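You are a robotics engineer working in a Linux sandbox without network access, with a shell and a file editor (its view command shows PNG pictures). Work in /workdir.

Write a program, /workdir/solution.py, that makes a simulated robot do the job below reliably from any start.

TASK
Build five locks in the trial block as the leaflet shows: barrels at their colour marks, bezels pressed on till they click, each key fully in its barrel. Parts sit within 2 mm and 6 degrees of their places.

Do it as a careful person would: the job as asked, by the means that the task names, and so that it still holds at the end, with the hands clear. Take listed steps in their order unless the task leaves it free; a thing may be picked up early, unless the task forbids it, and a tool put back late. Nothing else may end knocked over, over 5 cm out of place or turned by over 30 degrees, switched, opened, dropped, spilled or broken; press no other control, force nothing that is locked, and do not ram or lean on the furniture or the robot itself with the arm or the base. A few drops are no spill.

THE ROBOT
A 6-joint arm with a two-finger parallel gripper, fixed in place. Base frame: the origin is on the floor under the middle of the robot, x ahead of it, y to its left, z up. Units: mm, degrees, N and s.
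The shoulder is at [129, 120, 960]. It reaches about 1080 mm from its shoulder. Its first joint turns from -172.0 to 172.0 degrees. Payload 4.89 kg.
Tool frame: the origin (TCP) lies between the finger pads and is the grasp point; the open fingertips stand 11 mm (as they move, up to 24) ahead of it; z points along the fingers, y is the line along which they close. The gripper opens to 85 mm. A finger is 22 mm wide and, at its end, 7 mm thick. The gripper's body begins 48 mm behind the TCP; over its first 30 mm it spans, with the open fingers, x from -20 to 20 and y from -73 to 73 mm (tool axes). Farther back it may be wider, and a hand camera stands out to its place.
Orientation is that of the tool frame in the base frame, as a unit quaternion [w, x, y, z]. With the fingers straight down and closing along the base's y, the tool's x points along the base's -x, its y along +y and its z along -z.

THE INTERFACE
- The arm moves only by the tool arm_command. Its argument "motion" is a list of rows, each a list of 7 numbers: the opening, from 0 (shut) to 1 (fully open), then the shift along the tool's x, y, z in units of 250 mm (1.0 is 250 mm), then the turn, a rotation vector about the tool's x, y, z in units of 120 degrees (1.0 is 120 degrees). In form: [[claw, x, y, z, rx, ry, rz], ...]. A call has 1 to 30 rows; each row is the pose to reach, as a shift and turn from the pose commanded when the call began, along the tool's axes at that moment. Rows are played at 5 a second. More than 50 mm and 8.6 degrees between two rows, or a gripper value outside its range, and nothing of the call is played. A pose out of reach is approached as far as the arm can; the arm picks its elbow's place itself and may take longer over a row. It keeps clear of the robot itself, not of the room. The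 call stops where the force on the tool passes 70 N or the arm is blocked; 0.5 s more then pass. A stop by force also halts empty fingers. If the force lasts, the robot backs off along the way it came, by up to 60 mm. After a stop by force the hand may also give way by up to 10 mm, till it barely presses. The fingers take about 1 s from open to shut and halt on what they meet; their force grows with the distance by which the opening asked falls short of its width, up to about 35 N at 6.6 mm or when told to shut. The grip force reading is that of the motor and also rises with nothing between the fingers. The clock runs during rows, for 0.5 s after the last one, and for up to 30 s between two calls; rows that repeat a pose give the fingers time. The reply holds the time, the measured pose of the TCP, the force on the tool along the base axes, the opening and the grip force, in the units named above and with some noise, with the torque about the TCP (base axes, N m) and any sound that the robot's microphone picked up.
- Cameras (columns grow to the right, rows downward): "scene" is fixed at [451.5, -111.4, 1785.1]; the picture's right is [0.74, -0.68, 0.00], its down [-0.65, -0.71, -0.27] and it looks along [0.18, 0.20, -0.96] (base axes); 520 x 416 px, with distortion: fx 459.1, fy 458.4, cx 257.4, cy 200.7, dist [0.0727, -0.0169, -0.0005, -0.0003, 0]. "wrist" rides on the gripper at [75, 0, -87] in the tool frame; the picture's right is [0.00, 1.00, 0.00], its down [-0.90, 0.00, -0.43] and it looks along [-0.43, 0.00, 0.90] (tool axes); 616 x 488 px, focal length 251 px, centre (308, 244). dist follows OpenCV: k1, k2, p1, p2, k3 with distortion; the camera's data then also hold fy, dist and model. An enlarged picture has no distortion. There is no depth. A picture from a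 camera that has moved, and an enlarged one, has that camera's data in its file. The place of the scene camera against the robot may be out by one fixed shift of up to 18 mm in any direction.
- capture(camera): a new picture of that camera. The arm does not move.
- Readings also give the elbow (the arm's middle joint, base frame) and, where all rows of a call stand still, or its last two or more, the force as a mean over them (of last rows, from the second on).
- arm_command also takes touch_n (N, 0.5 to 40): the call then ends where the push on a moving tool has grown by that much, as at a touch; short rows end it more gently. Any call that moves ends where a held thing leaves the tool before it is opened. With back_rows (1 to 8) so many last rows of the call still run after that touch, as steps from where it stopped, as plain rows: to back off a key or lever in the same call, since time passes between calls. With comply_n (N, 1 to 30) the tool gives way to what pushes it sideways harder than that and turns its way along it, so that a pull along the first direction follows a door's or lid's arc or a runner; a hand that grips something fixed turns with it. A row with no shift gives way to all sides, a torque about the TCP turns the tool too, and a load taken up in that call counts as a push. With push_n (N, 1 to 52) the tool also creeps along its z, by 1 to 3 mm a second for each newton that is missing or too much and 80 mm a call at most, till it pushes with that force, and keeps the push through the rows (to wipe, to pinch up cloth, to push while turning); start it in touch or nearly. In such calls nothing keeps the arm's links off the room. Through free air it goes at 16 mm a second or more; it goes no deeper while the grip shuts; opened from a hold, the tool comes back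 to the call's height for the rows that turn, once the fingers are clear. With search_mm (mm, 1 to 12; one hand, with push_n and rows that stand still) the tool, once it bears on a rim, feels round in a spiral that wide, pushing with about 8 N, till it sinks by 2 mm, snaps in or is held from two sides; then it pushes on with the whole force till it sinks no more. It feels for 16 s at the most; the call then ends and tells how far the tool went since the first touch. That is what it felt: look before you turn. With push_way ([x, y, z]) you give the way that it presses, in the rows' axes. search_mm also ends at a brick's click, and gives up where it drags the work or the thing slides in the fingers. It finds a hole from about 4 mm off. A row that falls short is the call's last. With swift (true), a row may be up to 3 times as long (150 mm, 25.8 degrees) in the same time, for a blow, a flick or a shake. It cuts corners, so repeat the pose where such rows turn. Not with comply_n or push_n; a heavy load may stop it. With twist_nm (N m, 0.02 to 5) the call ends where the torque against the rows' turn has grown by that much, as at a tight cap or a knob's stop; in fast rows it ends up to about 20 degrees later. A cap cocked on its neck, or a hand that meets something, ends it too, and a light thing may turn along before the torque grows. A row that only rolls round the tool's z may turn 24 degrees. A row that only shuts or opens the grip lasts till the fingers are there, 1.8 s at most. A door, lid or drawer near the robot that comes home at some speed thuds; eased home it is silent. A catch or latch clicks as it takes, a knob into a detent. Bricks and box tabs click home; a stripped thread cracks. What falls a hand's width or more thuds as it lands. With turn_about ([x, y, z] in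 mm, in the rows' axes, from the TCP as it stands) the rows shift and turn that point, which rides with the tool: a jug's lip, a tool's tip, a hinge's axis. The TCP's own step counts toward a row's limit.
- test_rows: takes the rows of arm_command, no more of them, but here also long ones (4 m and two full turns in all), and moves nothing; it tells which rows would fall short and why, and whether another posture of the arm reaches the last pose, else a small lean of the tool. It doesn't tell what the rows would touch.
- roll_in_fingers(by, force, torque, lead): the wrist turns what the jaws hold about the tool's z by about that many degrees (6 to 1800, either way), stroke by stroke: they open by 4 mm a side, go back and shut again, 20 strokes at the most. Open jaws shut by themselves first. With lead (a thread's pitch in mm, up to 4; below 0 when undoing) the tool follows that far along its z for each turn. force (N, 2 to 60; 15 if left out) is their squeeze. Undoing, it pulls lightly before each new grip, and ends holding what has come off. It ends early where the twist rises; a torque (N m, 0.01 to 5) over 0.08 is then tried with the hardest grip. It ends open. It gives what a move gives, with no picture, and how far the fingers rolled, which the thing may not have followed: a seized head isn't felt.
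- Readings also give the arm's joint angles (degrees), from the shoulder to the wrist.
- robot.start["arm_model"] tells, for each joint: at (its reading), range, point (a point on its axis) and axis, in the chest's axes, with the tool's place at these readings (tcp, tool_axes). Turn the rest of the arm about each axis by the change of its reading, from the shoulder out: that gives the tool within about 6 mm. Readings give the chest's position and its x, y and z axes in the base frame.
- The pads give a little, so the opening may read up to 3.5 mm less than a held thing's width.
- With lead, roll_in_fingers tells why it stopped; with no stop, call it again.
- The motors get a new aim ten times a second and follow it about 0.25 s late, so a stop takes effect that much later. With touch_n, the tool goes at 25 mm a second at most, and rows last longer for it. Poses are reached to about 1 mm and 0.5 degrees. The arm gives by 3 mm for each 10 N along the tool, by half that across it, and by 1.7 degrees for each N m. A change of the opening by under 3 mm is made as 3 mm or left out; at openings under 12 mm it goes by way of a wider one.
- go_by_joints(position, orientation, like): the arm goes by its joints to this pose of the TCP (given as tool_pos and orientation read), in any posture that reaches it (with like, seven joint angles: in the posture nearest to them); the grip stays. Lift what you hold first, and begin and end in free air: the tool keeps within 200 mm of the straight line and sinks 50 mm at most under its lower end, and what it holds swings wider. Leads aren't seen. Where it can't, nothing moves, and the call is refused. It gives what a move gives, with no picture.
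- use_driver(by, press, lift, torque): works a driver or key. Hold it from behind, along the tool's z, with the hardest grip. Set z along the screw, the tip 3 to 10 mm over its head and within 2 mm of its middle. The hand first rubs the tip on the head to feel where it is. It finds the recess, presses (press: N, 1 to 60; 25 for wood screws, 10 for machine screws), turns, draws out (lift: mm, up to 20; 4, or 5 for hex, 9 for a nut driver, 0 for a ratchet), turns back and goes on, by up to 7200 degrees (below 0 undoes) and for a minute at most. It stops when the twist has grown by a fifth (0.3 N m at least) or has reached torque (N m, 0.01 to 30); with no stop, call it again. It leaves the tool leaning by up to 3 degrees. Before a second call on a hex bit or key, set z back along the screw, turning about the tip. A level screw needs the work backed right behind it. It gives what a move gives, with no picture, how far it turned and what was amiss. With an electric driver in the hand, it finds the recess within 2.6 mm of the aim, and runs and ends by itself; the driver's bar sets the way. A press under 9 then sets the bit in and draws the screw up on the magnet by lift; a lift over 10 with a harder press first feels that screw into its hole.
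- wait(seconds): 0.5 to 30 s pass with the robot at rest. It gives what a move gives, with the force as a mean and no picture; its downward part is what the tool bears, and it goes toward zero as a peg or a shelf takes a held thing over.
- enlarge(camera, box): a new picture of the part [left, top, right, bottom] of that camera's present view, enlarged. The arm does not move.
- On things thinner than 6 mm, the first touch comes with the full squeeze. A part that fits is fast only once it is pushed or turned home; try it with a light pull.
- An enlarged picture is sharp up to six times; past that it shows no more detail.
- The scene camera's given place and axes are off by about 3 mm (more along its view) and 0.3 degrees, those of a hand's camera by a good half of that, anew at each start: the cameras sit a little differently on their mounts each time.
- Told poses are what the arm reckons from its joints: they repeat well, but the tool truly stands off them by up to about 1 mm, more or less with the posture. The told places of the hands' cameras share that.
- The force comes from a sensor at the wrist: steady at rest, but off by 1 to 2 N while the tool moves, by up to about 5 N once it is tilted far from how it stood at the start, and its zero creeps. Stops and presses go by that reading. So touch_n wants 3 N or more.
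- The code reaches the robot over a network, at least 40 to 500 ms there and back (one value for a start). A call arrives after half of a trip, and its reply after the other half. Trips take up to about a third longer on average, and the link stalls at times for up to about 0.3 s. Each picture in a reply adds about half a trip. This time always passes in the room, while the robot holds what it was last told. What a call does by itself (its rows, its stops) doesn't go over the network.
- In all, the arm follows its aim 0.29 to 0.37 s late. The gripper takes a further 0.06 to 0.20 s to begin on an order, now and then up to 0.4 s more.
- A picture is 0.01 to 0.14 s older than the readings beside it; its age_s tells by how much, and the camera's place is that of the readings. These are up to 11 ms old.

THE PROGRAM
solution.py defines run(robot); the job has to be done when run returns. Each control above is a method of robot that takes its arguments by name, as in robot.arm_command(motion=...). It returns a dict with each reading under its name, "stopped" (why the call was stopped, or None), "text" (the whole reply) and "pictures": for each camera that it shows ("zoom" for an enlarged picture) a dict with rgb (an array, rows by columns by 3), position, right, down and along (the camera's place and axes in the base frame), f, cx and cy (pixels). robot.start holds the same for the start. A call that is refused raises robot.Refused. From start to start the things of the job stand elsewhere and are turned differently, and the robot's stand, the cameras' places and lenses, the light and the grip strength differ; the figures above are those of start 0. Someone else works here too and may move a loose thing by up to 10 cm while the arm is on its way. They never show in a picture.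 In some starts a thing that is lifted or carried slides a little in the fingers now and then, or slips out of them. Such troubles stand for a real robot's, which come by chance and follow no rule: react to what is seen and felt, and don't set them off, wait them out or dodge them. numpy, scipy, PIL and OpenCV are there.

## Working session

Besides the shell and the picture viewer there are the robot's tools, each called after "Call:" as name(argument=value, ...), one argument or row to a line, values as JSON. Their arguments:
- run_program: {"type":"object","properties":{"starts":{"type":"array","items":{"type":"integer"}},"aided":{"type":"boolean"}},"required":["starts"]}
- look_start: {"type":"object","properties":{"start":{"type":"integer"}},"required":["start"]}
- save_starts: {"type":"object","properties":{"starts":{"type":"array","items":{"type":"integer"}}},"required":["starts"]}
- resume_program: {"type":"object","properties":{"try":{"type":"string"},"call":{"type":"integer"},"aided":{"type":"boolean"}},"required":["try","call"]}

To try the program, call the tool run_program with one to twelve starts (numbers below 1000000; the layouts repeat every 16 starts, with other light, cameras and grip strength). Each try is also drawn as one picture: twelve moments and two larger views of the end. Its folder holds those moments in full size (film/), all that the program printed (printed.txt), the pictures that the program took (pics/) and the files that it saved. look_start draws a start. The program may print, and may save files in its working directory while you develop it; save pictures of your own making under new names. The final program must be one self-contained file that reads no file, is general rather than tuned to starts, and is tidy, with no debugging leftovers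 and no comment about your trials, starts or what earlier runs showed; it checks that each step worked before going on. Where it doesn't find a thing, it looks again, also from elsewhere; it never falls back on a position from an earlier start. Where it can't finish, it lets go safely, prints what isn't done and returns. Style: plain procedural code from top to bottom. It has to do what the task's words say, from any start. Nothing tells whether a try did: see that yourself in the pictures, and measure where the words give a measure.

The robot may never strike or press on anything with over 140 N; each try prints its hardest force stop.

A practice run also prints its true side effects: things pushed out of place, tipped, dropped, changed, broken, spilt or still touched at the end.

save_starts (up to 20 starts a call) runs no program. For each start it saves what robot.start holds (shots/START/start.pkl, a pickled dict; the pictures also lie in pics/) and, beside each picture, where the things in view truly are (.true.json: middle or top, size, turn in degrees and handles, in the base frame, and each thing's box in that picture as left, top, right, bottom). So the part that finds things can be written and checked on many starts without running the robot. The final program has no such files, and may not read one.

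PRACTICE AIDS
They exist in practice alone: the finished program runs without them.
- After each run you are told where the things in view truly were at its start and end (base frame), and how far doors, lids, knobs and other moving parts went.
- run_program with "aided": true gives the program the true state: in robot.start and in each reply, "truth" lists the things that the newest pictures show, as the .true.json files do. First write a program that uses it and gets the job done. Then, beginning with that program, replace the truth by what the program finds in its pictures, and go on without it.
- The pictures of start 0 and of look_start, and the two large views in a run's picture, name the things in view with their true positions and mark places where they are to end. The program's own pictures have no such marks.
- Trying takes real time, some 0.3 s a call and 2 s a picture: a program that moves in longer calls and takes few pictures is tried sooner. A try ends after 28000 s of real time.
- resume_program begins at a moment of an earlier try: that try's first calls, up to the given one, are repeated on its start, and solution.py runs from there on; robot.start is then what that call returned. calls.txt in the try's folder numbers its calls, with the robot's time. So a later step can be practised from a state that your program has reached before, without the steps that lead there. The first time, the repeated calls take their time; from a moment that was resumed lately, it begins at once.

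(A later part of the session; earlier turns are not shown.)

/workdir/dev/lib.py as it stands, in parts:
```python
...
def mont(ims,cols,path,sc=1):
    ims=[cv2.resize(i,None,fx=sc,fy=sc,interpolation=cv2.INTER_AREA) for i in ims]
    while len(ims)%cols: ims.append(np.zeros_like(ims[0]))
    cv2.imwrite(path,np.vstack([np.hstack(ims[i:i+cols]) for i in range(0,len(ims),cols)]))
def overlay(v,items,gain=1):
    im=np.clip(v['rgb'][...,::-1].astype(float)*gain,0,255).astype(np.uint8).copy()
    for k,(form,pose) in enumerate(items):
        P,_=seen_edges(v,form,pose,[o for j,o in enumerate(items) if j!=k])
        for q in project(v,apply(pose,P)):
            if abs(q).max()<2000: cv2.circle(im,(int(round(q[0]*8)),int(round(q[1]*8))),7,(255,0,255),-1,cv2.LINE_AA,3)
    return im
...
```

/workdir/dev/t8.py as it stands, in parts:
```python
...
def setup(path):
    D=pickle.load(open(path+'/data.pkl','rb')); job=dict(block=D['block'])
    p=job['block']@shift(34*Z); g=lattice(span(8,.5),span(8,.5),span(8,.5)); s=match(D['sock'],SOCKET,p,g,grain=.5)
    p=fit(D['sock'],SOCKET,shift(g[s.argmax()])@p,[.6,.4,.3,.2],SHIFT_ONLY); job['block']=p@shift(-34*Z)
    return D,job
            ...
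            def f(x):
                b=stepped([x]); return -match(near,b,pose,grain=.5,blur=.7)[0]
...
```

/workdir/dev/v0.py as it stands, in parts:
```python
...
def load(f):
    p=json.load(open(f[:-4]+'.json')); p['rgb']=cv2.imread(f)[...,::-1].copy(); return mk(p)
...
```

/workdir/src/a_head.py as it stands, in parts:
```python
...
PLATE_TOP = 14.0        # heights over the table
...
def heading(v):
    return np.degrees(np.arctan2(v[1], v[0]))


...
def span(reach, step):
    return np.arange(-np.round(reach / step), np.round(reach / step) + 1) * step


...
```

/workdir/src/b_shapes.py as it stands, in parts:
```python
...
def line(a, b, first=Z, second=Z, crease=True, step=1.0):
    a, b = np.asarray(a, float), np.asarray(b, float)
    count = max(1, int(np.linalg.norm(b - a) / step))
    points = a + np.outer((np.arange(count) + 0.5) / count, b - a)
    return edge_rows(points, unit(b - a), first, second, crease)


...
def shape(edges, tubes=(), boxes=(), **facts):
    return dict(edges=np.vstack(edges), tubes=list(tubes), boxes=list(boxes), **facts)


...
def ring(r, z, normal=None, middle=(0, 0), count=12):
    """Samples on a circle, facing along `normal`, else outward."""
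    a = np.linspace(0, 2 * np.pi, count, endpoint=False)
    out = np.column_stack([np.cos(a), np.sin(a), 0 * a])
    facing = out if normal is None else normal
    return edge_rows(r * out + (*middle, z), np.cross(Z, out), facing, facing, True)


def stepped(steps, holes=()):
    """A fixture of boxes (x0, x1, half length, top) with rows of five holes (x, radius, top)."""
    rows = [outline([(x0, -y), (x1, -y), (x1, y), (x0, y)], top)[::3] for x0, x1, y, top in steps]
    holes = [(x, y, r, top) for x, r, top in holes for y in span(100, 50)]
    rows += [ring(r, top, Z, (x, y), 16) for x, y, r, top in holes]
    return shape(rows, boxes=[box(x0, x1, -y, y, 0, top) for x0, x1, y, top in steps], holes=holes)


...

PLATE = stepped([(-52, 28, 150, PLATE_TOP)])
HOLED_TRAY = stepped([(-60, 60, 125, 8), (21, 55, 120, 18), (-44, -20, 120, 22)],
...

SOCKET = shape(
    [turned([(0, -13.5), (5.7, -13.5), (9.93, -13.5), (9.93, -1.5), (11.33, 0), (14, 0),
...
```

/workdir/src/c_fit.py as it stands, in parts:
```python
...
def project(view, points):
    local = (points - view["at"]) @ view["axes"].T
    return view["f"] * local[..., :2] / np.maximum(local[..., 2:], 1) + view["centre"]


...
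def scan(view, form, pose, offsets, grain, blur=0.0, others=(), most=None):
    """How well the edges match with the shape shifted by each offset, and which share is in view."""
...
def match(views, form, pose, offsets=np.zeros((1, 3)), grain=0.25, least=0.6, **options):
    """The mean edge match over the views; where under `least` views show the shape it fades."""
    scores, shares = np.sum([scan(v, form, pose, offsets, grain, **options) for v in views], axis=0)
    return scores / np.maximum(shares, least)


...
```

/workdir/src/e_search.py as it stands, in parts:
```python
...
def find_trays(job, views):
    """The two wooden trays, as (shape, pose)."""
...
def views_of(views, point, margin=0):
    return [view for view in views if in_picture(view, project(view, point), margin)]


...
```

```bash
cd /workdir && cat src/c_motion.py src/d_marks.py src/e_search.py; cat dev/lib.py dev/main_data.py dev/t8.py dev/mont.py
```

```text
# ---------------------------------------------------------------- moving and looking

def note(job, reply):
    w, x, y, z = reply["orientation"]
    job["tool"] = frame(Rotation.from_quat([x, y, z, w]).as_matrix(), reply["tool_pos"])
    job["reply"] = reply
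    return reply


def between(a, b, share):
    return frame(turn(share * turn_of(b @ inverse(a)))[:3, :3] @ a[:3, :3],
                 a[:3, 3] + share * (b[:3, 3] - a[:3, 3]))


def straight(a, b, step=45.0, swing=8.0):
    """Poses for the rows that lead from a to b."""
    count = max(np.linalg.norm(b[:3, 3] - a[:3, 3]) / step,
                np.linalg.norm(turn_of(b @ inverse(a))) / swing, 1)
    count = int(np.ceil(count))
    return [between(a, b, (k + 1) / count) for k in range(count)]


def rows_for(job, poses):
    steps = [inverse(job["aim"]) @ pose for pose in poses]
    return [[job["grip"] / FULL_OPENING, *map(float, s[:3, 3] / 250), *map(float, turn_of(s) / 120)]
            for s in steps]


def play(job, poses, **options):
    """Runs the tool through these poses and keeps track of the pose that is commanded."""
    for first in range(0, len(poses), 30):
        chunk = poses[first:first + 30]
        reply = note(job, job["robot"].arm_command(motion=rows_for(job, chunk), **options))
        off = np.linalg.norm(job["tool"][:3, 3] - chunk[-1][:3, 3])
        if reply["stopped"] or "push_n" in options or off > 3:
            job["aim"] = job["tool"]
            break
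        job["aim"] = between(chunk[-1], job["tool"], 0.25)
    return reply


def move(job, target, step=45.0, **options):
    return play(job, straight(job["aim"], target, step), **options)


def set_grip(job, opening):
    job["grip"] = float(np.clip(opening, 0, FULL_OPENING))
    return play(job, [job["aim"]] * 2)["opening"]


def wrist_view(job, picture):
    """A wrist picture, placed by the tool's reading and the camera's measured mount."""
    view = view_of(picture)
    view["tool"] = frame(view["axes"].T @ CAMERA_AXES, job["tool"][:3, 3])
    view["at"] = apply(view["tool"], job["camera_at"])
    view["hiders"] = [(fingers(job["reply"]["opening"]), view["tool"])]
    return view


def look(job, point, width):
    """An enlarged wrist picture round a point, about `width` mm across."""
    whole = job["robot"].start["pictures"]["wrist"]
    size = np.array(whole["rgb"].shape[1::-1])
    camera = dict(at=apply(job["tool"], job["camera_at"]), axes=CAMERA_AXES @ job["tool"][:3, :3].T,
                  f=whole["f"], centre=size / 2)
    half = size / 2 * np.clip(width / mm_per_pixel(camera, point) / size[0], 1 / 6, 0.9)
    middle = np.clip(project(camera, point), half, size - half)
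    reply = job["robot"].enlarge(camera="wrist", box=[float(v) for v in (*middle - half, *middle + half)])
    return wrist_view(job, reply["pictures"]["zoom"])


def measure_camera_mount(job):
    """Finds where the wrist camera truly sits, from the fingers in its picture."""
    form = fingers(set_grip(job, 40))
    view = look(job, apply(job["tool"], (11, 0, 0)), 75)
    view["hiders"] = []
    offsets = lattice(span(6, 0.4), span(6, 0.4), span(6, 0.4))
    best = offsets[match([view], form, view["tool"], offsets, grain=0.4).argmax()]
    seen = fit([view], form, shift(best) @ view["tool"], (0.6, 0.4, 0.3, 0.2), SHIFT_ONLY)
    if match([view], form, seen)[0] < 0.4:
        raise Trouble("the fingers are not seen in the wrist camera")
    job["camera_at"] = job["camera_at"] - apply(inverse(view["tool"]), seen[:3, 3])


# ---------------------------------------------------------------- the block

def hue_and_strength(rgb):
    """Hue in degrees, saturation (0 to 1) and value of an image."""
    return np.moveaxis(cv2.cvtColor(rgb.astype(np.float32), cv2.COLOR_RGB2HSV), -1, 0)


def colour_patches(view, colour):
    """Middles and areas of solid patches of this colour that lie on a dark ground."""
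    hue, strength, value = hue_and_strength(view["rgb"])
    coloured = (np.abs(wrapped(hue - HUES[colour])) < 17) & (strength > 0.42)
    patches = []
    for darkest in (60, 140):
        _, labels, stats, middles = cv2.connectedComponentsWithStats(np.uint8(coloured & (value > darkest)))
        for k in np.flatnonzero(stats[1:, 4] > 25) + 1:
            patch = np.uint8(labels == k)
            rim = cv2.dilate(patch, np.ones((7, 7))) > cv2.dilate(patch, np.ones((3, 3)))
            sides = np.array(cv2.minAreaRect(np.argwhere(patch).astype(np.float32))[1]) + 1
            known = any(np.linalg.norm(middles[k] - middle) < 2 for middle, _ in patches)
            if (not known and stats[k, 4] > 0.68 * sides.prod()
                    and np.median(value[rim]) < 0.7 * np.median(value[patch > 0])):
                patches.append((middles[k], stats[k, 4]))
    return sorted(patches, key=lambda p: -p[1])[:9]


def find_marks(view):
    """The block's rough frame (middle socket, on the table, x away from the robot) and its colours."""
    patches = [colour_patches(view, colour) for colour in HUES]
    best = None
    for row in itertools.product(*patches):
        areas = np.array([area for _, area in row])
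        pixels = np.array([middle for middle, _ in row])
        spots = on_level(view, pixels, view["at"][2] - 1)[:, :2]
        way = np.linalg.svd(spots - spots.mean(0))[2][0]
        way *= np.sign(way[1])
        along = (spots - spots.mean(0)) @ way
        slots = np.round((along - along.min()) / max(np.diff(np.sort(along)).min(), 1e-6))
        if areas.max() > 2.5 * areas.min() or slots.max() > 4 or len(set(slots)) < 4:
            continue
        pitch, first = np.polyfit(slots, along, 1)
        stray = spots - spots.mean(0) - np.outer(first + pitch * slots, way)
        if np.abs(stray).max() < 0.12 * pitch and (best is None or pitch > best[0]):
            best = pitch, pixels, slots, np.append(way, 0)
    if best is None:
        return None
    pitch, pixels, slots, way = best
    spots = on_level(view, pixels, view["at"][2] - PITCH / pitch)
    first = (spots - PITCH * np.outer(slots, way)).mean(0)
    free = np.array([k for k in range(int(slots.max()) - 4, 5) if k not in slots])
    shown = sample(view["rgb"], project(view, first + PITCH * np.outer(free, way))[None])[0]
    slots = np.append(slots, free[shown.min(1).argmax()])
    ahead = np.cross(way, Z)
    middle = first + PITCH * (slots.min() + 2) * way + MARK_AHEAD * ahead - PLATE_TOP * Z
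    return frame(np.column_stack([ahead, way, Z]), middle), [COLOURS[k] for k in np.argsort(slots)]


# ---------------------------------------------------------------- the trays and the ground

MAP_X, MAP_Y = np.arange(-420, 300, 2.0), np.arange(-720, 720, 2.0)   # in the block's frame


def warmth_map(job, views):
    """How much redder than blue the table's top is, place by place, against the bare table."""
    spots = apply(job["block"], lattice(MAP_X, MAP_Y, [8])).reshape(len(MAP_X), len(MAP_Y), 3)
    total, count = np.zeros(spots.shape[:2]), np.zeros(spots.shape[:2])
    for view in views:
        pixels = project(view, spots)
        red, _, blue = np.moveaxis(sample(view["rgb"], pixels) + 5.0, -1, 0)
        total += in_picture(view, pixels) * (red - blue) / (red + blue)
        count += in_picture(view, pixels)
    warmth = total / np.maximum(count, 1)
    return np.float32(np.clip(warmth - np.percentile(warmth[count > 0], 20), 0, 0.3) * (count > 0))


def find_trays(job, views):
    """The two wooden trays, as (shape, pose)."""
    warmth, peaks = warmth_map(job, views), []
    spots = lattice(span(150, 2), span(150, 2), [0])
    for yaw in np.arange(-90, 90, 3):
        outside = (np.abs(spots @ turn(yaw * Z)[:3, :3]) - (60, 125, 99)).max(1)
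        inner, rim = outside < 0, (outside > 0) & (outside < 14)
        kernel = np.float32(inner / inner.sum() - rim / rim.sum()).reshape(151, 151)
        peaks.append(cv2.filter2D(warmth, -1, kernel, borderType=cv2.BORDER_CONSTANT))
    peaks, trays = np.array(peaks), []
    for _ in range(2):
        k, i, j = np.unravel_index(peaks.argmax(), peaks.shape)
        peaks[:, max(i - 50, 0):i + 50, max(j - 50, 0):j + 50] = 0
        rough = job["block"] @ shift((MAP_X[i], MAP_Y[j], 0)) @ turn((3 * k - 90) * Z)
        near = views_of(views, rough[:3, 3], margin=-150)
        rough = fit(near, stepped([(-60, 60, 125, 8)]), rough, (6, 5, 4, 3, 2, 1.5), (20, 20, 0.3, 0.01, 0.01, 9))
        options = [(form, rough @ turn(yaw * Z)) for form in (HOLED_TRAY, KEY_TRAY) for yaw in (0, 180)]
        scores = [match(near, form, pose, grain=0.7)[0] for form, pose in options]
        if max(scores) > 0.25:
            trays.append(options[int(np.argmax(scores))])
    return trays


def ground_map(job):
    """Heights of the fixtures over the table, a little shrunk at their edges."""
    spots = apply(job["block"], lattice(MAP_X, MAP_Y, [0]))
    heights = np.zeros(len(spots))
    for form, pose in job["fixtures"]:
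        x, y, _ = apply(inverse(pose), spots).T
        for middle, half in form["boxes"]:
            within = (np.abs(x - middle[0]) < half[0] - 2) & (np.abs(y - middle[1]) < half[1] - 2)
            heights[within] = np.maximum(heights[within], middle[2] + half[2])
        for hole_x, hole_y, r, _ in form["holes"]:
            heights[np.hypot(x - hole_x, y - hole_y) < r + 2.5] = 8
    return heights.reshape(len(MAP_X), len(MAP_Y))


def map_cell(job, points):
    x, y, _ = np.moveaxis(apply(inverse(job["block"]), points), -1, 0)
    return (np.clip(np.round((x - MAP_X[0]) / 2), 0, len(MAP_X) - 1).astype(int),
            np.clip(np.round((y - MAP_Y[0]) / 2), 0, len(MAP_Y) - 1).astype(int))


def resting_height(job, form, pose, offsets):
    """The height of the shape's origin where it rests, so turned, at each offset from the pose."""
    points = apply(pose, form["edges"][::len(form["edges"]) // 60, :3])
    points = points[np.argsort(points[:, 2])[:30]]
    lowest = apply(pose, form["edges"][:, :3])[:, 2].min()
    under = job["ground"][map_cell(job, points + offsets[:, None])]
    return job["block"][2, 3] + pose[2, 3] - lowest + (under - points[:, 2] + points[0, 2]).max(1)


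# ---------------------------------------------------------------- the loose parts

def views_of(views, point, margin=0):
    return [view for view in views if in_picture(view, project(view, point), margin)]


def middle_of(form, pose):
    return apply(pose, (0, 0, -form["length"] / 2))


def colour_of(views, form, pose, others=()):
    """The colour's name, "grey" for bare metal, or None for any other."""
    shown = [np.zeros((0, 3))]
    for view in views:
        points, _ = seen_edges(view, dict(form, edges=form["skin"]), pose, others)
        pixels = project(view, apply(pose, points))
        if in_picture(view, pixels).any():
            shown.append(sample(view["rgb"], pixels[in_picture(view, pixels)][None])[0])
    shown = np.vstack(shown)
    if not len(shown):
        return None
    hue, strength, value = hue_and_strength(np.median(shown, axis=0)[None, None]).ravel()
    if strength < 0.33:
        return "white" if form in (BARREL, KEY) and value > 110 else "grey"
    name = min(HUES, key=lambda colour: abs(wrapped(hue - HUES[colour])))
    low, high = (-9, 14) if name == "yellow" else (-20, 20)
    return name if low < wrapped(hue - HUES[name]) < high and strength > 0.45 else None


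def attitudes(form, odd):
    """The ways in which a part may be turned: upright, or (odd) leaning, lying and upside down."""
    if not odd:
        return [turn(yaw * Z) for yaw in ((0, 45, 90, 135) if form is HOUSING else (0,))]
    if form is KEY:
        return [turn(yaw * Z) @ turn(tilt * X) for tilt in (75, 88, 103) for yaw in range(0, 360, 12)]
    tilts = (18, 34, 90, 160, 180) if form is BEZEL else (15, 30, 50, 70, 87, 105, 180)
    stride = 24 if form is BEZEL else 12
    counts = [max(1, int(360 / stride * np.sin(np.radians(tilt)))) for tilt in tilts]
    return [turn(360 * k / count * Z) @ turn(tilt * Y) for tilt, count in zip(tilts, counts) for k in range(count)]


def unexplained_map(job, views, things):
    """Where on the table the pictures show sharp edges that belong to nothing known."""
    spots = apply(job["block"], lattice(MAP_X, MAP_Y, [12])).reshape(len(MAP_X), len(MAP_Y), 3)
    total, count = np.zeros(spots.shape[:2]), np.zeros(spots.shape[:2])
    for view in views:
        scale = (view["at"][2] - job["block"][2, 3]) / view["f"]
        shrink = max(1, int(round(0.5 / scale)))
        strong = np.uint8(np.linalg.norm(edge_field(view, shrink, 0), axis=2) > 0.6)
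        strong = cv2.resize(strong, view["rgb"].shape[1::-1], interpolation=cv2.INTER_NEAREST)
        hue, strength, _ = hue_and_strength(cv2.blur(view["rgb"], (3, 3)))
        strong[cv2.dilate(np.uint8((hue > 15) & (hue < 44) & (strength > 0.3)), np.ones((5, 5))) > 0] = 0
        for form, pose in things:
            hull = cv2.convexHull(np.int32(project(view, apply(pose, form["edges"][::3, :3]))))
            cv2.fillConvexPoly(strong, hull, 0)
            cv2.polylines(strong, [hull], True, 0, int(4 / scale))
        for form, pose in job["fixtures"]:
            for pixel in np.int32(project(view, apply(pose, form["edges"][:, :3]))):
                cv2.circle(strong, tuple(map(int, pixel)), int(3.5 / scale), 0, -1)
        pixels = project(view, spots)
        total += in_picture(view, pixels) * sample(cv2.GaussianBlur(np.float32(strong), (0, 0), 5 / scale), pixels)[..., 0]
        count += in_picture(view, pixels)
    return total / np.maximum(count, 1)


def guesses(job, views, forms, odd, busy):
    """The best rough poses of these parts, tile by tile of the busy places."""
    found = []
    reachable = ndimage.maximum_filter(busy, 7)
    for i, j in itertools.product(range(0, len(MAP_X), 24), range(0, len(MAP_Y), 24)):
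        if not busy[i:i + 24, j:j + 24].any():
            continue
        middle = apply(job["block"], (MAP_X[i] + 23, MAP_Y[j] + 23, 12))
        near = views_of(views, middle, margin=-25)
        near = sorted(near, key=lambda view: np.abs(project(view, middle) - np.array(view["rgb"].shape[1::-1]) / 2).max())[:3]
        offsets = lattice(span(24, 1.5), span(24, 1.5), [0])
        offsets = offsets[reachable[map_cell(job, middle + offsets)]]
        for form in forms if near else ():
            options = []
            for attitude in attitudes(form, odd):
                pose = shift(middle) @ attitude @ shift(form["length"] / 2 * Z)
                rests = offsets + np.outer(resting_height(job, form, pose, offsets) - pose[2, 3], Z)
                scores = match(near, form, pose, rests, grain=0.6, blur=0.8, most=70, least=1.5)
                for _ in range(2):
                    options.append((scores.max(), form, shift(rests[scores.argmax()]) @ pose))
                    scores[np.linalg.norm(offsets - offsets[scores.argmax()], axis=1) < 12] = -1
            kept = []
            for option in sorted(options, key=lambda o: -o[0]):
                same = sum(np.linalg.norm(middle_of(*option[1:]) - middle_of(*k[1:])) < 12 for k in kept)
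                if option[0] > 0.16 and same < (3 if odd else 1):
                    kept.append(option)
            found += kept[:6]
    return found


def best_spin(views, form, pose, **options):
    """The pose turned about the part's own axis so that its grooves or slot match best."""
    if form not in (HOUSING, BARREL):
        return pose
    rows = form["edges"]
    marks = dict(form, edges=rows[(rows[:, 6:9] == rows[:, 9:12]).all(1)])
    options.setdefault("grain", 0.4)
    poses = [pose @ turn(spin * Z) for spin in np.arange(0, 180, 7.5)]
    return max(poses, key=lambda p: match(views, marks, p, **options)[0])


def overlap(a, b):
    return (distance(*a, apply(b[1], b[0]["edges"][::4, :3])).min() < -2
            or np.linalg.norm(middle_of(*a) - middle_of(*b)) < 11)


def search(job, views, forms, odd, known):
    """Parts that the views show besides the known things: dicts of form, pose, colour and score."""
    rough = guesses(job, views, forms, odd, unexplained_map(job, views, known) > 0.035)
    if KEY in forms and not odd:
        rough += [(1, KEY, pose @ shift((KEY_ROW[0], y, KEY_ROW[1])) @ turn(90 * Z))
                  for form, pose in job["fixtures"] if form is KEY_TRAY for y in span(100, 50)]
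    parts = []
    for _, form, pose in sorted(rough, key=lambda r: -r[0])[:70]:
        near = views_of(views, middle_of(form, pose))
        leeway = (3, 3, 3, 10, 10, 10) if odd else (3, 3, 1, 3, 3, 30)
        start = pose
        pose = best_spin(near, form, fit(near, form, pose, (1.6, 1.2), leeway))
        pose = fit(near, form, pose, (1.2, 0.9, 0.7), leeway, expected=frame(pose[:3, :3], start[:3, 3]))
        score = match(near, form, pose, grain=0.5, least=1.5)[0] if near else 0
        colour = colour_of(near, form, pose)
        if score > 0.3 and (colour in COLOURS if form in (BARREL, KEY) else colour == "grey"):
            parts.append(dict(form=form, pose=pose, colour=colour, score=score))
    kept = []
    for part in sorted(parts, key=lambda p: -p["score"]):
        taken = [k for k in known if "length" in k[0]] + [(k["form"], k["pose"]) for k in kept]
        if not any(overlap((part["form"], part["pose"]), other) for other in taken):
            kept.append(part)
    return kept

import pickle,time,glob,json,sys,os
exec(''.join(open(f).read() for f in sorted(glob.glob('/workdir/src/*.py'))))
np.set_printoptions(precision=2,suppress=True,linewidth=170)
def mont(ims,cols,path,sc=1):
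    ims=[cv2.resize(i,None,fx=sc,fy=sc,interpolation=cv2.INTER_AREA) for i in ims]
    while len(ims)%cols: ims.append(np.zeros_like(ims[0]))
    cv2.imwrite(path,np.vstack([np.hstack(ims[i:i+cols]) for i in range(0,len(ims),cols)]))
def overlay(v,items,gain=1):
    im=np.clip(v['rgb'][...,::-1].astype(float)*gain,0,255).astype(np.uint8).copy()
    for k,(form,pose) in enumerate(items):
        P,_=seen_edges(v,form,pose,[o for j,o in enumerate(items) if j!=k])
        for q in project(v,apply(pose,P)):
            if abs(q).max()<2000: cv2.circle(im,(int(round(q[0]*8)),int(round(q[1]*8))),7,(255,0,255),-1,cv2.LINE_AA,3)
    return im
def loadpic(f):
    p=json.load(open(f[:-4]+'.json')); p['rgb']=cv2.imread(f)[...,::-1].copy(); return p
def v0(p):
    m=np.load('/workdir/dev/m0.npy'); v=view_of(p); v['at']=v['at']+m[:3]@v['axes']; v['axes']=Rotation.from_rotvec(m[3:]/100).as_matrix()@v['axes']; return v
def rectify(v,c,yaw,w,h,s=20,tick=1):
    ex=turn(yaw*Z)[:3,0]; ey=np.cross(ex,Z)
    A,B=np.meshgrid((np.arange(int(w*s))+.5)/s-w/2,(np.arange(int(h*s))+.5)/s-h/2)
    im=sample(v['rgb'][...,::-1].copy(),project(v,np.array(c,float)+A[...,None]*ex+B[...,None]*ey)).copy()
    for k in range(0,w+1,tick): cv2.line(im,(int(k*s),0),(int(k*s),12 if k%(5*tick)==0 else 6),(0,0,255),1)
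    for k in range(0,h+1,tick): cv2.line(im,(0,int(k*s)),(12 if k%(5*tick)==0 else 6,int(k*s)),(0,0,255),1)
    return im

import pickle
def run(robot):
    np.set_printoptions(precision=2,suppress=True,linewidth=170)
    job=dict(robot=robot,grip=85.0,camera_at=CAMERA_AT); note(job,robot.start); job['aim']=job['tool']
    D={}
    block,colours=find_marks(view_of(robot.start['pictures']['scene']))
    here=apply(block,(-100,0,0)); move(job,hand_down([*here[:2],job['tool'][2,3]]))
    pic=robot.capture(camera='wrist')['pictures']['wrist']; D['high']=wrist_view(job,pic)
    block,colours=find_marks(D['high'])
    measure_camera_mount(job); print('cam',job['camera_at']-CAMERA_AT); D['cam']=job['camera_at']
    set_grip(job,85)
    D['sock']=[]
    for yaw in (-90,0,90):
        c=apply(block,(0,0,34)); move(job,hand_down(c+[0,0,70],yaw)); D['sock'].append(look(job,c,75))
    D['survey']=[]
    for u,vs in ((-130,range(-450,451,150)),(-300,range(450,-451,-150))):
        for v in vs:
            move(job,hand_down(apply(block,(u+75,v,178))))
            r=robot.enlarge(camera='wrist',box=[154,30,462,274]); D['survey'].append(wrist_view(job,r['pictures']['zoom']))
    D['block']=block
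    for v in [D['high'],*D['sock'],*D['survey']]: v['fields']={}
    pickle.dump(D,open('data.pkl','wb'))
    if FINE:
        for name,kw in (('comply',dict(comply_n=30)),('push',dict(push_n=1))):
            for d in ((0,0,0),(.2,0,0),(.2,0,0),(0,.2,0),(0,-.3,0),(0,0,5),(3,3,0),(0,0,-5)):
                p=job['tool'][:3,3].copy()
                r=note(job,robot.arm_command(motion=[[1,*[k/250 for k in d],0,0,0]]*2,**kw)); print(name,d,job['tool'][:3,3]-p,r['orientation'],r['time_s'])
exec(open('dev/lib.py').read())
from scipy.optimize import minimize
def setup(path):
    D=pickle.load(open(path+'/data.pkl','rb')); job=dict(block=D['block'])
    p=job['block']@shift(34*Z); g=lattice(span(8,.5),span(8,.5),span(8,.5)); s=match(D['sock'],SOCKET,p,g,grain=.5)
    p=fit(D['sock'],SOCKET,shift(g[s.argmax()])@p,[.6,.4,.3,.2],SHIFT_ONLY); job['block']=p@shift(-34*Z)
    return D,job
if __name__=='__main__':
  for path in ('runs/010_start29','runs/010_start26'):
    D,job=setup(path); V=D['survey']; print(job['block'][:3,3])
    t=time.time(); T=find_trays(job,V); print(time.time()-t)
    for form,pose in T+[(PLATE,job['block'])]:
        near=views_of(V,pose[:3,3],-150); print(len(form['boxes']),pose[:3,3],heading(pose[:3,0]),match(near,form,pose,grain=.7))
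        for m,h in form['boxes']:
            x0=np.array([m[0]-h[0],m[0]+h[0],h[1],m[2]+h[2]])
            def f(x):
                b=stepped([x]); return -match(near,b,pose,grain=.5,blur=.7)[0]
            x=x0.copy()
            for it in range(2):
                for k in (3,0,1,2):
                    c=[x+d*np.eye(4)[k] for d in span(6 if form is not PLATE else 12,.5)]; x=min(c,key=f)
            print('   ',x0,x,f(x))
import cv2,numpy as np,sys
# usage: mont.py out cols scale files...
out,cols,sc=sys.argv[1],int(sys.argv[2]),float(sys.argv[3])
ims=[cv2.imread(f) for f in sys.argv[4:]]
h,w=ims[0].shape[:2]; w,h=int(w*sc),int(h*sc)
ims=[cv2.resize(i,(w,h),interpolation=cv2.INTER_AREA) for i in ims]
while len(ims)%cols: ims.append(np.zeros_like(ims[0]))
cv2.imwrite(out,np.vstack([np.hstack(ims[i:i+cols]) for i in range(0,len(ims),cols)]))
```

View /workdir/start0/pics/000_scene.png

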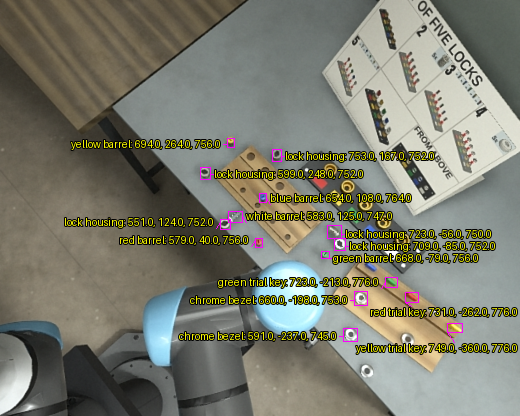

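```bash
cd /workdir && python - <<'E'
s=open('src/c_fit.py').read()
old='''    scores, shares = np.sum([scan(v, form, pose, offsets, grain, **options) for v in views], axis=0)
    return scores / np.maximum(shares, least)'''
new='''    total = np.zeros((2, len(offsets)))
    for view, first in itertools.product(views, range(0, len(offsets), 8000)):
        total[:, first:first + 8000] += scan(view, form, pose, offsets[first:first + 8000], grain, **options)
    return total[0] / np.maximum(total[1], least)'''
assert old in s
open('src/c_fit.py','w').write(s.replace(old,new))
E
nproc; time python dev/t8.py
```

```text
2
[ 915.03 -110.29  740.16]
2.560431718826294
2 [778.17  37.73 740.24] 2.459145681971631 [0.62]
    [-60.  60. 125.   8.] [-60.  60. 125.   8.] -0.7889614811717643
    [ 26.  50. 118.  30.] [ 18.5  55.5 114.   31. ] -0.6125342689388229
2 [ 769.89 -275.71  740.2 ] 0.05500410734402393 [0.59]
    [-60.  60. 125.   8.] [-59.5  60.  125.    8. ] -0.8343232864732142
    [ 26.  50. 118.  30.] [ 23.   55.  121.   35.5] -0.6578433955852077
1 [ 915.03 -110.29  740.16] -0.3336755752437429 [0.43]
    [-52.  28. 150.  14.] [-52.   17.5 164.   26. ] -0.815263324270409
[914.53  -9.67 739.41]
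2.5211727619171143
2 [769.24 154.29 739.81] 0.021706586487891023 [0.71]
    [-60.  60. 125.   8.] [-60.   60.  125.    8.5] -0.8392802251785889
    [ 26.  50. 118.  30.] [ 18.5  55.5 112.   33. ] -0.6486599389577936
2 [ 769.37 -175.74  739.74] 0.08770571292797023 [0.61]
    [-60.  60. 125.   8.] [-60.   60.  125.    8.5] -0.8177148996993846
    [ 26.  50. 118.  30.] [ 23.  55. 121.  36.] -0.7944853910949172
1 [914.53  -9.67 739.41] 0.34721898275247165 [0.45]
    [-52.  28. 150.  14.] [-58.5  26.  163.5  36. ] -0.8625956260495716
real	0m21.024s
user	0m22.755s
sys	0m0.739s
```

```bash
cd /workdir && cat > dev/t9.py <<'E'
exec(open('dev/t8.py').read().split("if __name__")[0])
D,job=setup('runs/010_start26'); V=D['survey']
T=find_trays(job,V)
ims=[]
for form,pose in T+[(PLATE,job['block'])]:
    near=sorted(V,key=lambda v:np.linalg.norm(project(v,pose[:3,3])-[308,244]))[:2]
    for v in near: ims.append(overlay(v,[(form,pose)]))
mont(ims,2,'pics/a.png',1)
E
python dev/t9.py
```

```text
(no output)
```

View /workdir/pics/a.png

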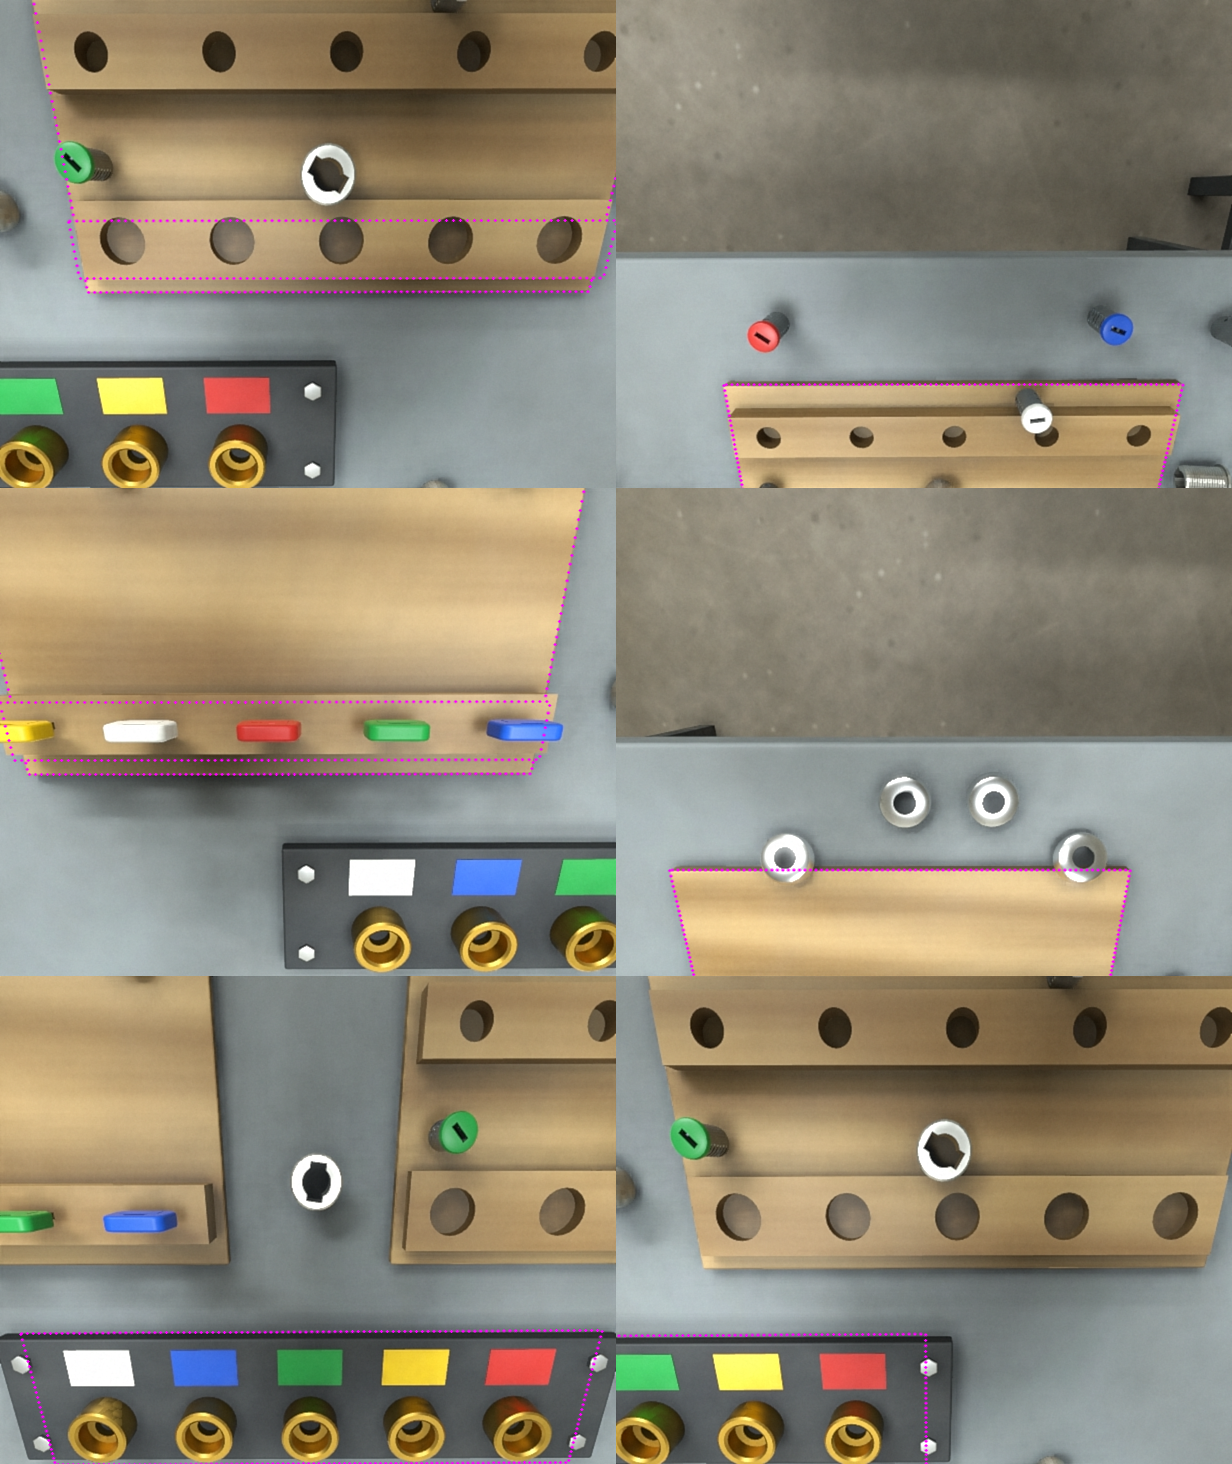

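```bash
cd /workdir && cat > dev/t9.py <<'E'
exec(open('dev/t8.py').read().split("if __name__")[0])
S=[]
for path in ('runs/010_start26','runs/010_start29','runs/010_start17','runs/010_start19'):
    D,job=setup(path); V=D['survey']
    T=sorted(find_trays(job,V),key=lambda t:-t[1][1,3])
    S.append((V,T[0][1],T[1][1],job['block'])); print([ (heading(p[:3,0]).round(1),p[:3,3]) for p in S[-1][1:]])
def sc(b,k): return np.mean([match(views_of(s[0],s[k][:3,3],-150),b,s[k],grain=.5,blur=.7)[0] for s in S])
def holes(x,r,z): return shape([ring(r,z,Z,(x,y),24) for y in span(100,50)])
def opt(f,x0,st):
    r=minimize(lambda x:-f(x),x0,method='Nelder-Mead',options=dict(initial_simplex=np.vstack([x0,x0+st*np.eye(len(x0))]),maxfev=160)); return r.x,r.fun
for x0 in ((38,10.4,18),(38,10.4,22)): print('big holes',opt(lambda x:sc(holes(*x),1),np.array(x0,float),1))
for x0 in ((-32,7,22),(-34,7,26)): print('small holes',opt(lambda x:sc(holes(*x),1),np.array(x0,float),1))
for x0 in ((20,56,120,20),(-46,-20,120,24)): print('rail',opt(lambda x:sc(stepped([x]),1),np.array(x0,float),1))
for x0 in ((23,55,121,35.5),(23,53,120,32)): print('rack',opt(lambda x:sc(stepped([x]),2),np.array(x0,float),1))
for x0 in ((-52,25,164,14),(-50,20,162,14)): print('plate',opt(lambda x:sc(stepped([x]),3),np.array(x0,float),1))
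E
time python dev/t9.py
```

```text
[(np.float64(0.0), array([769.24, 154.29, 739.81])), (np.float64(0.1), array([ 769.37, -175.74,  739.74])), (np.float64(0.3), array([914.53,  -9.67, 739.41]))]
[(np.float64(2.5), array([778.17,  37.73, 740.24])), (np.float64(0.1), array([ 769.89, -275.71,  740.2 ])), (np.float64(-0.3), array([ 915.03, -110.29,  740.16]))]
[(np.float64(-0.1), array([719.65,  54.43, 739.66])), (np.float64(9.5), array([ 747.22, -306.14,  739.41])), (np.float64(-0.1), array([ 864.68, -110.26,  739.5 ]))]
[(np.float64(0.1), array([670.23,   5.29, 740.52])), (np.float64(0.1), array([ 670.41, -324.69,  740.32])), (np.float64(-0.0), array([ 815.3 , -159.69,  740.18]))]
big holes (array([35.24, 10.25, 18.63]), np.float64(-0.9128545851129106))
big holes (array([35.23, 10.25, 18.64]), np.float64(-0.9129282639667602))
small holes (array([-34.85,   6.49,  21.43]), np.float64(-0.9075370512060291))
small holes (array([-34.84,   6.49,  21.43]), np.float64(-0.9075910708843287))
rail (array([ 18.25,  57.85, 119.83,  19.71]), np.float64(-0.8325385651857693))
rail (array([-47.7 , -20.7 , 122.03,  23.22]), np.float64(-0.4350498491217188))
rack (array([ 23.04,  56.02, 120.5 ,  30.17]), np.float64(-0.7011144052008551))
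rack (array([ 22.96,  55.8 , 120.  ,  31.15]), np.float64(-0.7025709472461309))
plate (array([-51.48,  25.22, 164.47,  13.36]), np.float64(-0.8373685894461865))
plate (array([-48.53,  19.93, 163.  ,  15.16]), np.float64(-0.540950054023247))
real	0m28.926s
user	0m31.559s
sys	0m1.138s
```

```bash
cd /workdir && cat > dev/t10.py <<'E'
exec(open('dev/t9.py').read().split("def opt")[0])
def side(xs,zs,k):
    R=np.array([[sc(shape([line((x,-110,z),(x,110,z),step=4)]),k) for x in xs] for z in zs])
    out=[]
    M=ndimage.maximum_filter(R,5)
    for i,j in np.argwhere((R==M)&(R>0.55)): out.append((float(xs[j]),float(zs[i]),round(float(R[i,j]),2)))
    return sorted(out)
def end(x0,x1,ys,zs,k):
    R=np.array([[sc(shape([line((x0,y,z),(x1,y,z)),line((x0,-y,z),(x1,-y,z))]),k) for y in ys] for z in zs])
    M=ndimage.maximum_filter(R,5)
    return sorted((float(ys[j]),float(zs[i]),round(float(R[i,j]),2)) for i,j in np.argwhere((R==M)&(R>0.5)))
print('end big',end(22,48,np.arange(115,126,.5),np.arange(14,24,.5),1))
print('end small',end(-45,-25,np.arange(115,126,.5),np.arange(17,27,.5),1))
print('end rack',end(26,46,np.arange(115,126,.5),np.arange(26,42,.5),2))
print('big',side(np.arange(14,60,.5),[18.6],1))
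print('small',side(np.arange(-56,-14,.5),[21.4],1))
for z in (30,33,36):print('rack',side(np.arange(14,60,.5),[z],2))
E
time python dev/t10.py
```

```text
[(np.float64(0.0), array([769.24, 154.29, 739.81])), (np.float64(0.1), array([ 769.37, -175.74,  739.74])), (np.float64(0.3), array([914.53,  -9.67, 739.41]))]
[(np.float64(2.5), array([778.17,  37.73, 740.24])), (np.float64(0.1), array([ 769.89, -275.71,  740.2 ])), (np.float64(-0.3), array([ 915.03, -110.29,  740.16]))]
[(np.float64(-0.1), array([719.65,  54.43, 739.66])), (np.float64(9.5), array([ 747.22, -306.14,  739.41])), (np.float64(-0.1), array([ 864.68, -110.26,  739.5 ]))]
[(np.float64(0.1), array([670.23,   5.29, 740.52])), (np.float64(0.1), array([ 670.41, -324.69,  740.32])), (np.float64(-0.0), array([ 815.3 , -159.69,  740.18]))]
end big [(120.0, 19.0, 0.86)]
end small [(120.0, 22.0, 0.82)]
end rack [(120.0, 31.0, 0.59), (122.0, 37.0, 0.52)]
big [(18.0, 18.6, 0.84), (52.0, 18.6, 0.56), (58.0, 18.6, 0.86)]
small [(-53.0, 21.4, 0.82), (-47.0, 21.4, 0.65), (-22.5, 21.4, 0.81)]
rack [(23.0, 30.0, 0.86), (56.0, 30.0, 0.66)]
rack [(23.0, 33.0, 0.82), (55.5, 33.0, 0.66)]
rack [(22.5, 36.0, 0.78), (55.0, 36.0, 0.66)]
real	0m32.248s
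user	0m36.045s
sys	0m1.447s
```

```bash
cd /workdir && python - <<'E'
s=open('src/b_shapes.py').read()
a=s.index('PLATE = stepped'); b=s.index('SOCKET = shape')
s=s[:a]+'''PLATE = stepped([(-51.5, 25, 164.5, PLATE_TOP)])
TRAY_FLOOR = (-60, 60, 125, 8)
HOLED_TRAY = stepped([TRAY_FLOOR, (18, 52, 120, 19), (-47, -23, 120, 22)],
                     holes=[(35, 10.25, 19), (-35, 6.5, 22)])
KEY_TRAY = stepped([TRAY_FLOOR, (23, 47, 120, 31)])
KEY_ROW = (35.0, 64.4)   # x and height of the keys' tops in their tray

'''+s[b:]
open('src/b_shapes.py','w').write(s)
s=open('src/e_search.py').read()
s=s.replace('stepped([(-60, 60, 125, 8)])','stepped([TRAY_FLOOR])')
open('src/e_search.py','w').write(s)
E
cat > dev/t11.py <<'E'
exec(open('dev/t8.py').read().split("if __name__")[0])
ims=[]
for s in range(16):
    st=pickle.load(open(f'shots/{s}/start.pkl','rb'))
    ims.append(st['pictures']['scene']['rgb'][...,::-1].copy())
mont(ims,4,'pics/a.png',0.8)
E
python dev/t11.py
```

```text
(no output)
```

View /workdir/pics/a.png

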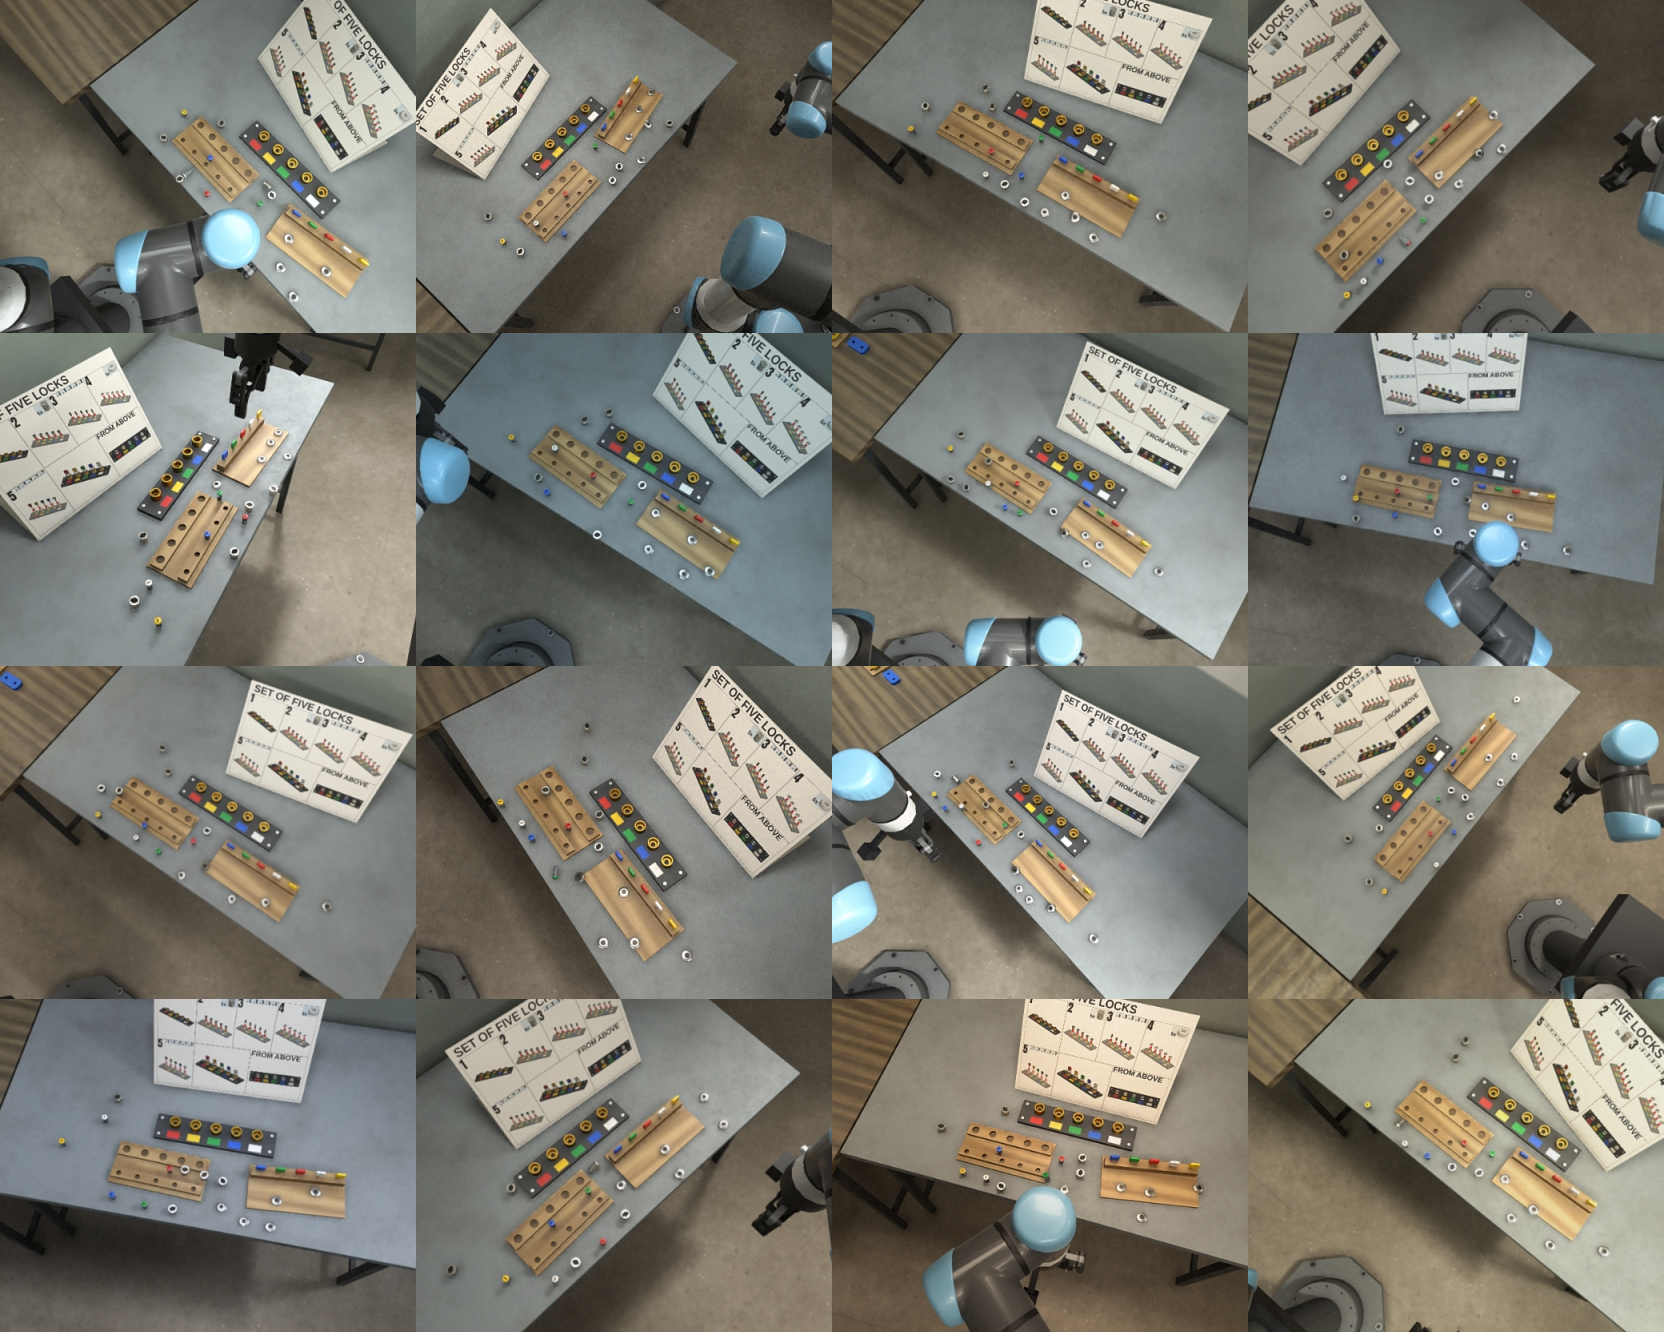

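```bash
cd /workdir && cat > dev/t11.py <<'E'
exec(open('dev/t8.py').read().split("if __name__")[0])
ims=[]
for p in ['runs/009_start0']+sorted(glob.glob('runs/010_*')):
    D=pickle.load(open(p+'/data.pkl','rb')); ims.append(D['high']['rgb'][...,::-1].copy()); print(p,D['high']['at'],D['block'][:3,3])
mont(ims[1:],3,'pics/a.png',0.85)
E
python dev/t11.py
```

```text
runs/009_start0 [ 638.79  -78.76 1095.67] [813.2  -61.75 741.51]
runs/010_start17 [ 690.94 -109.08 1117.66] [ 863.71 -111.69  738.01]
runs/010_start19 [ 632.88 -157.38 1092.43] [ 815.24 -159.8   740.19]
runs/010_start25 [ 737.48 -106.79 1112.28] [ 917.24 -111.26  741.53]
runs/010_start26 [ 726.54   -4.35 1174.74] [916.04 -10.69 736.41]
runs/010_start29 [ 737.07 -100.81 1148.69] [ 915.62 -111.51  738.91]
runs/010_start30 [ 736.09 -159.51 1079.42] [ 914.45 -160.97  741.6 ]
```

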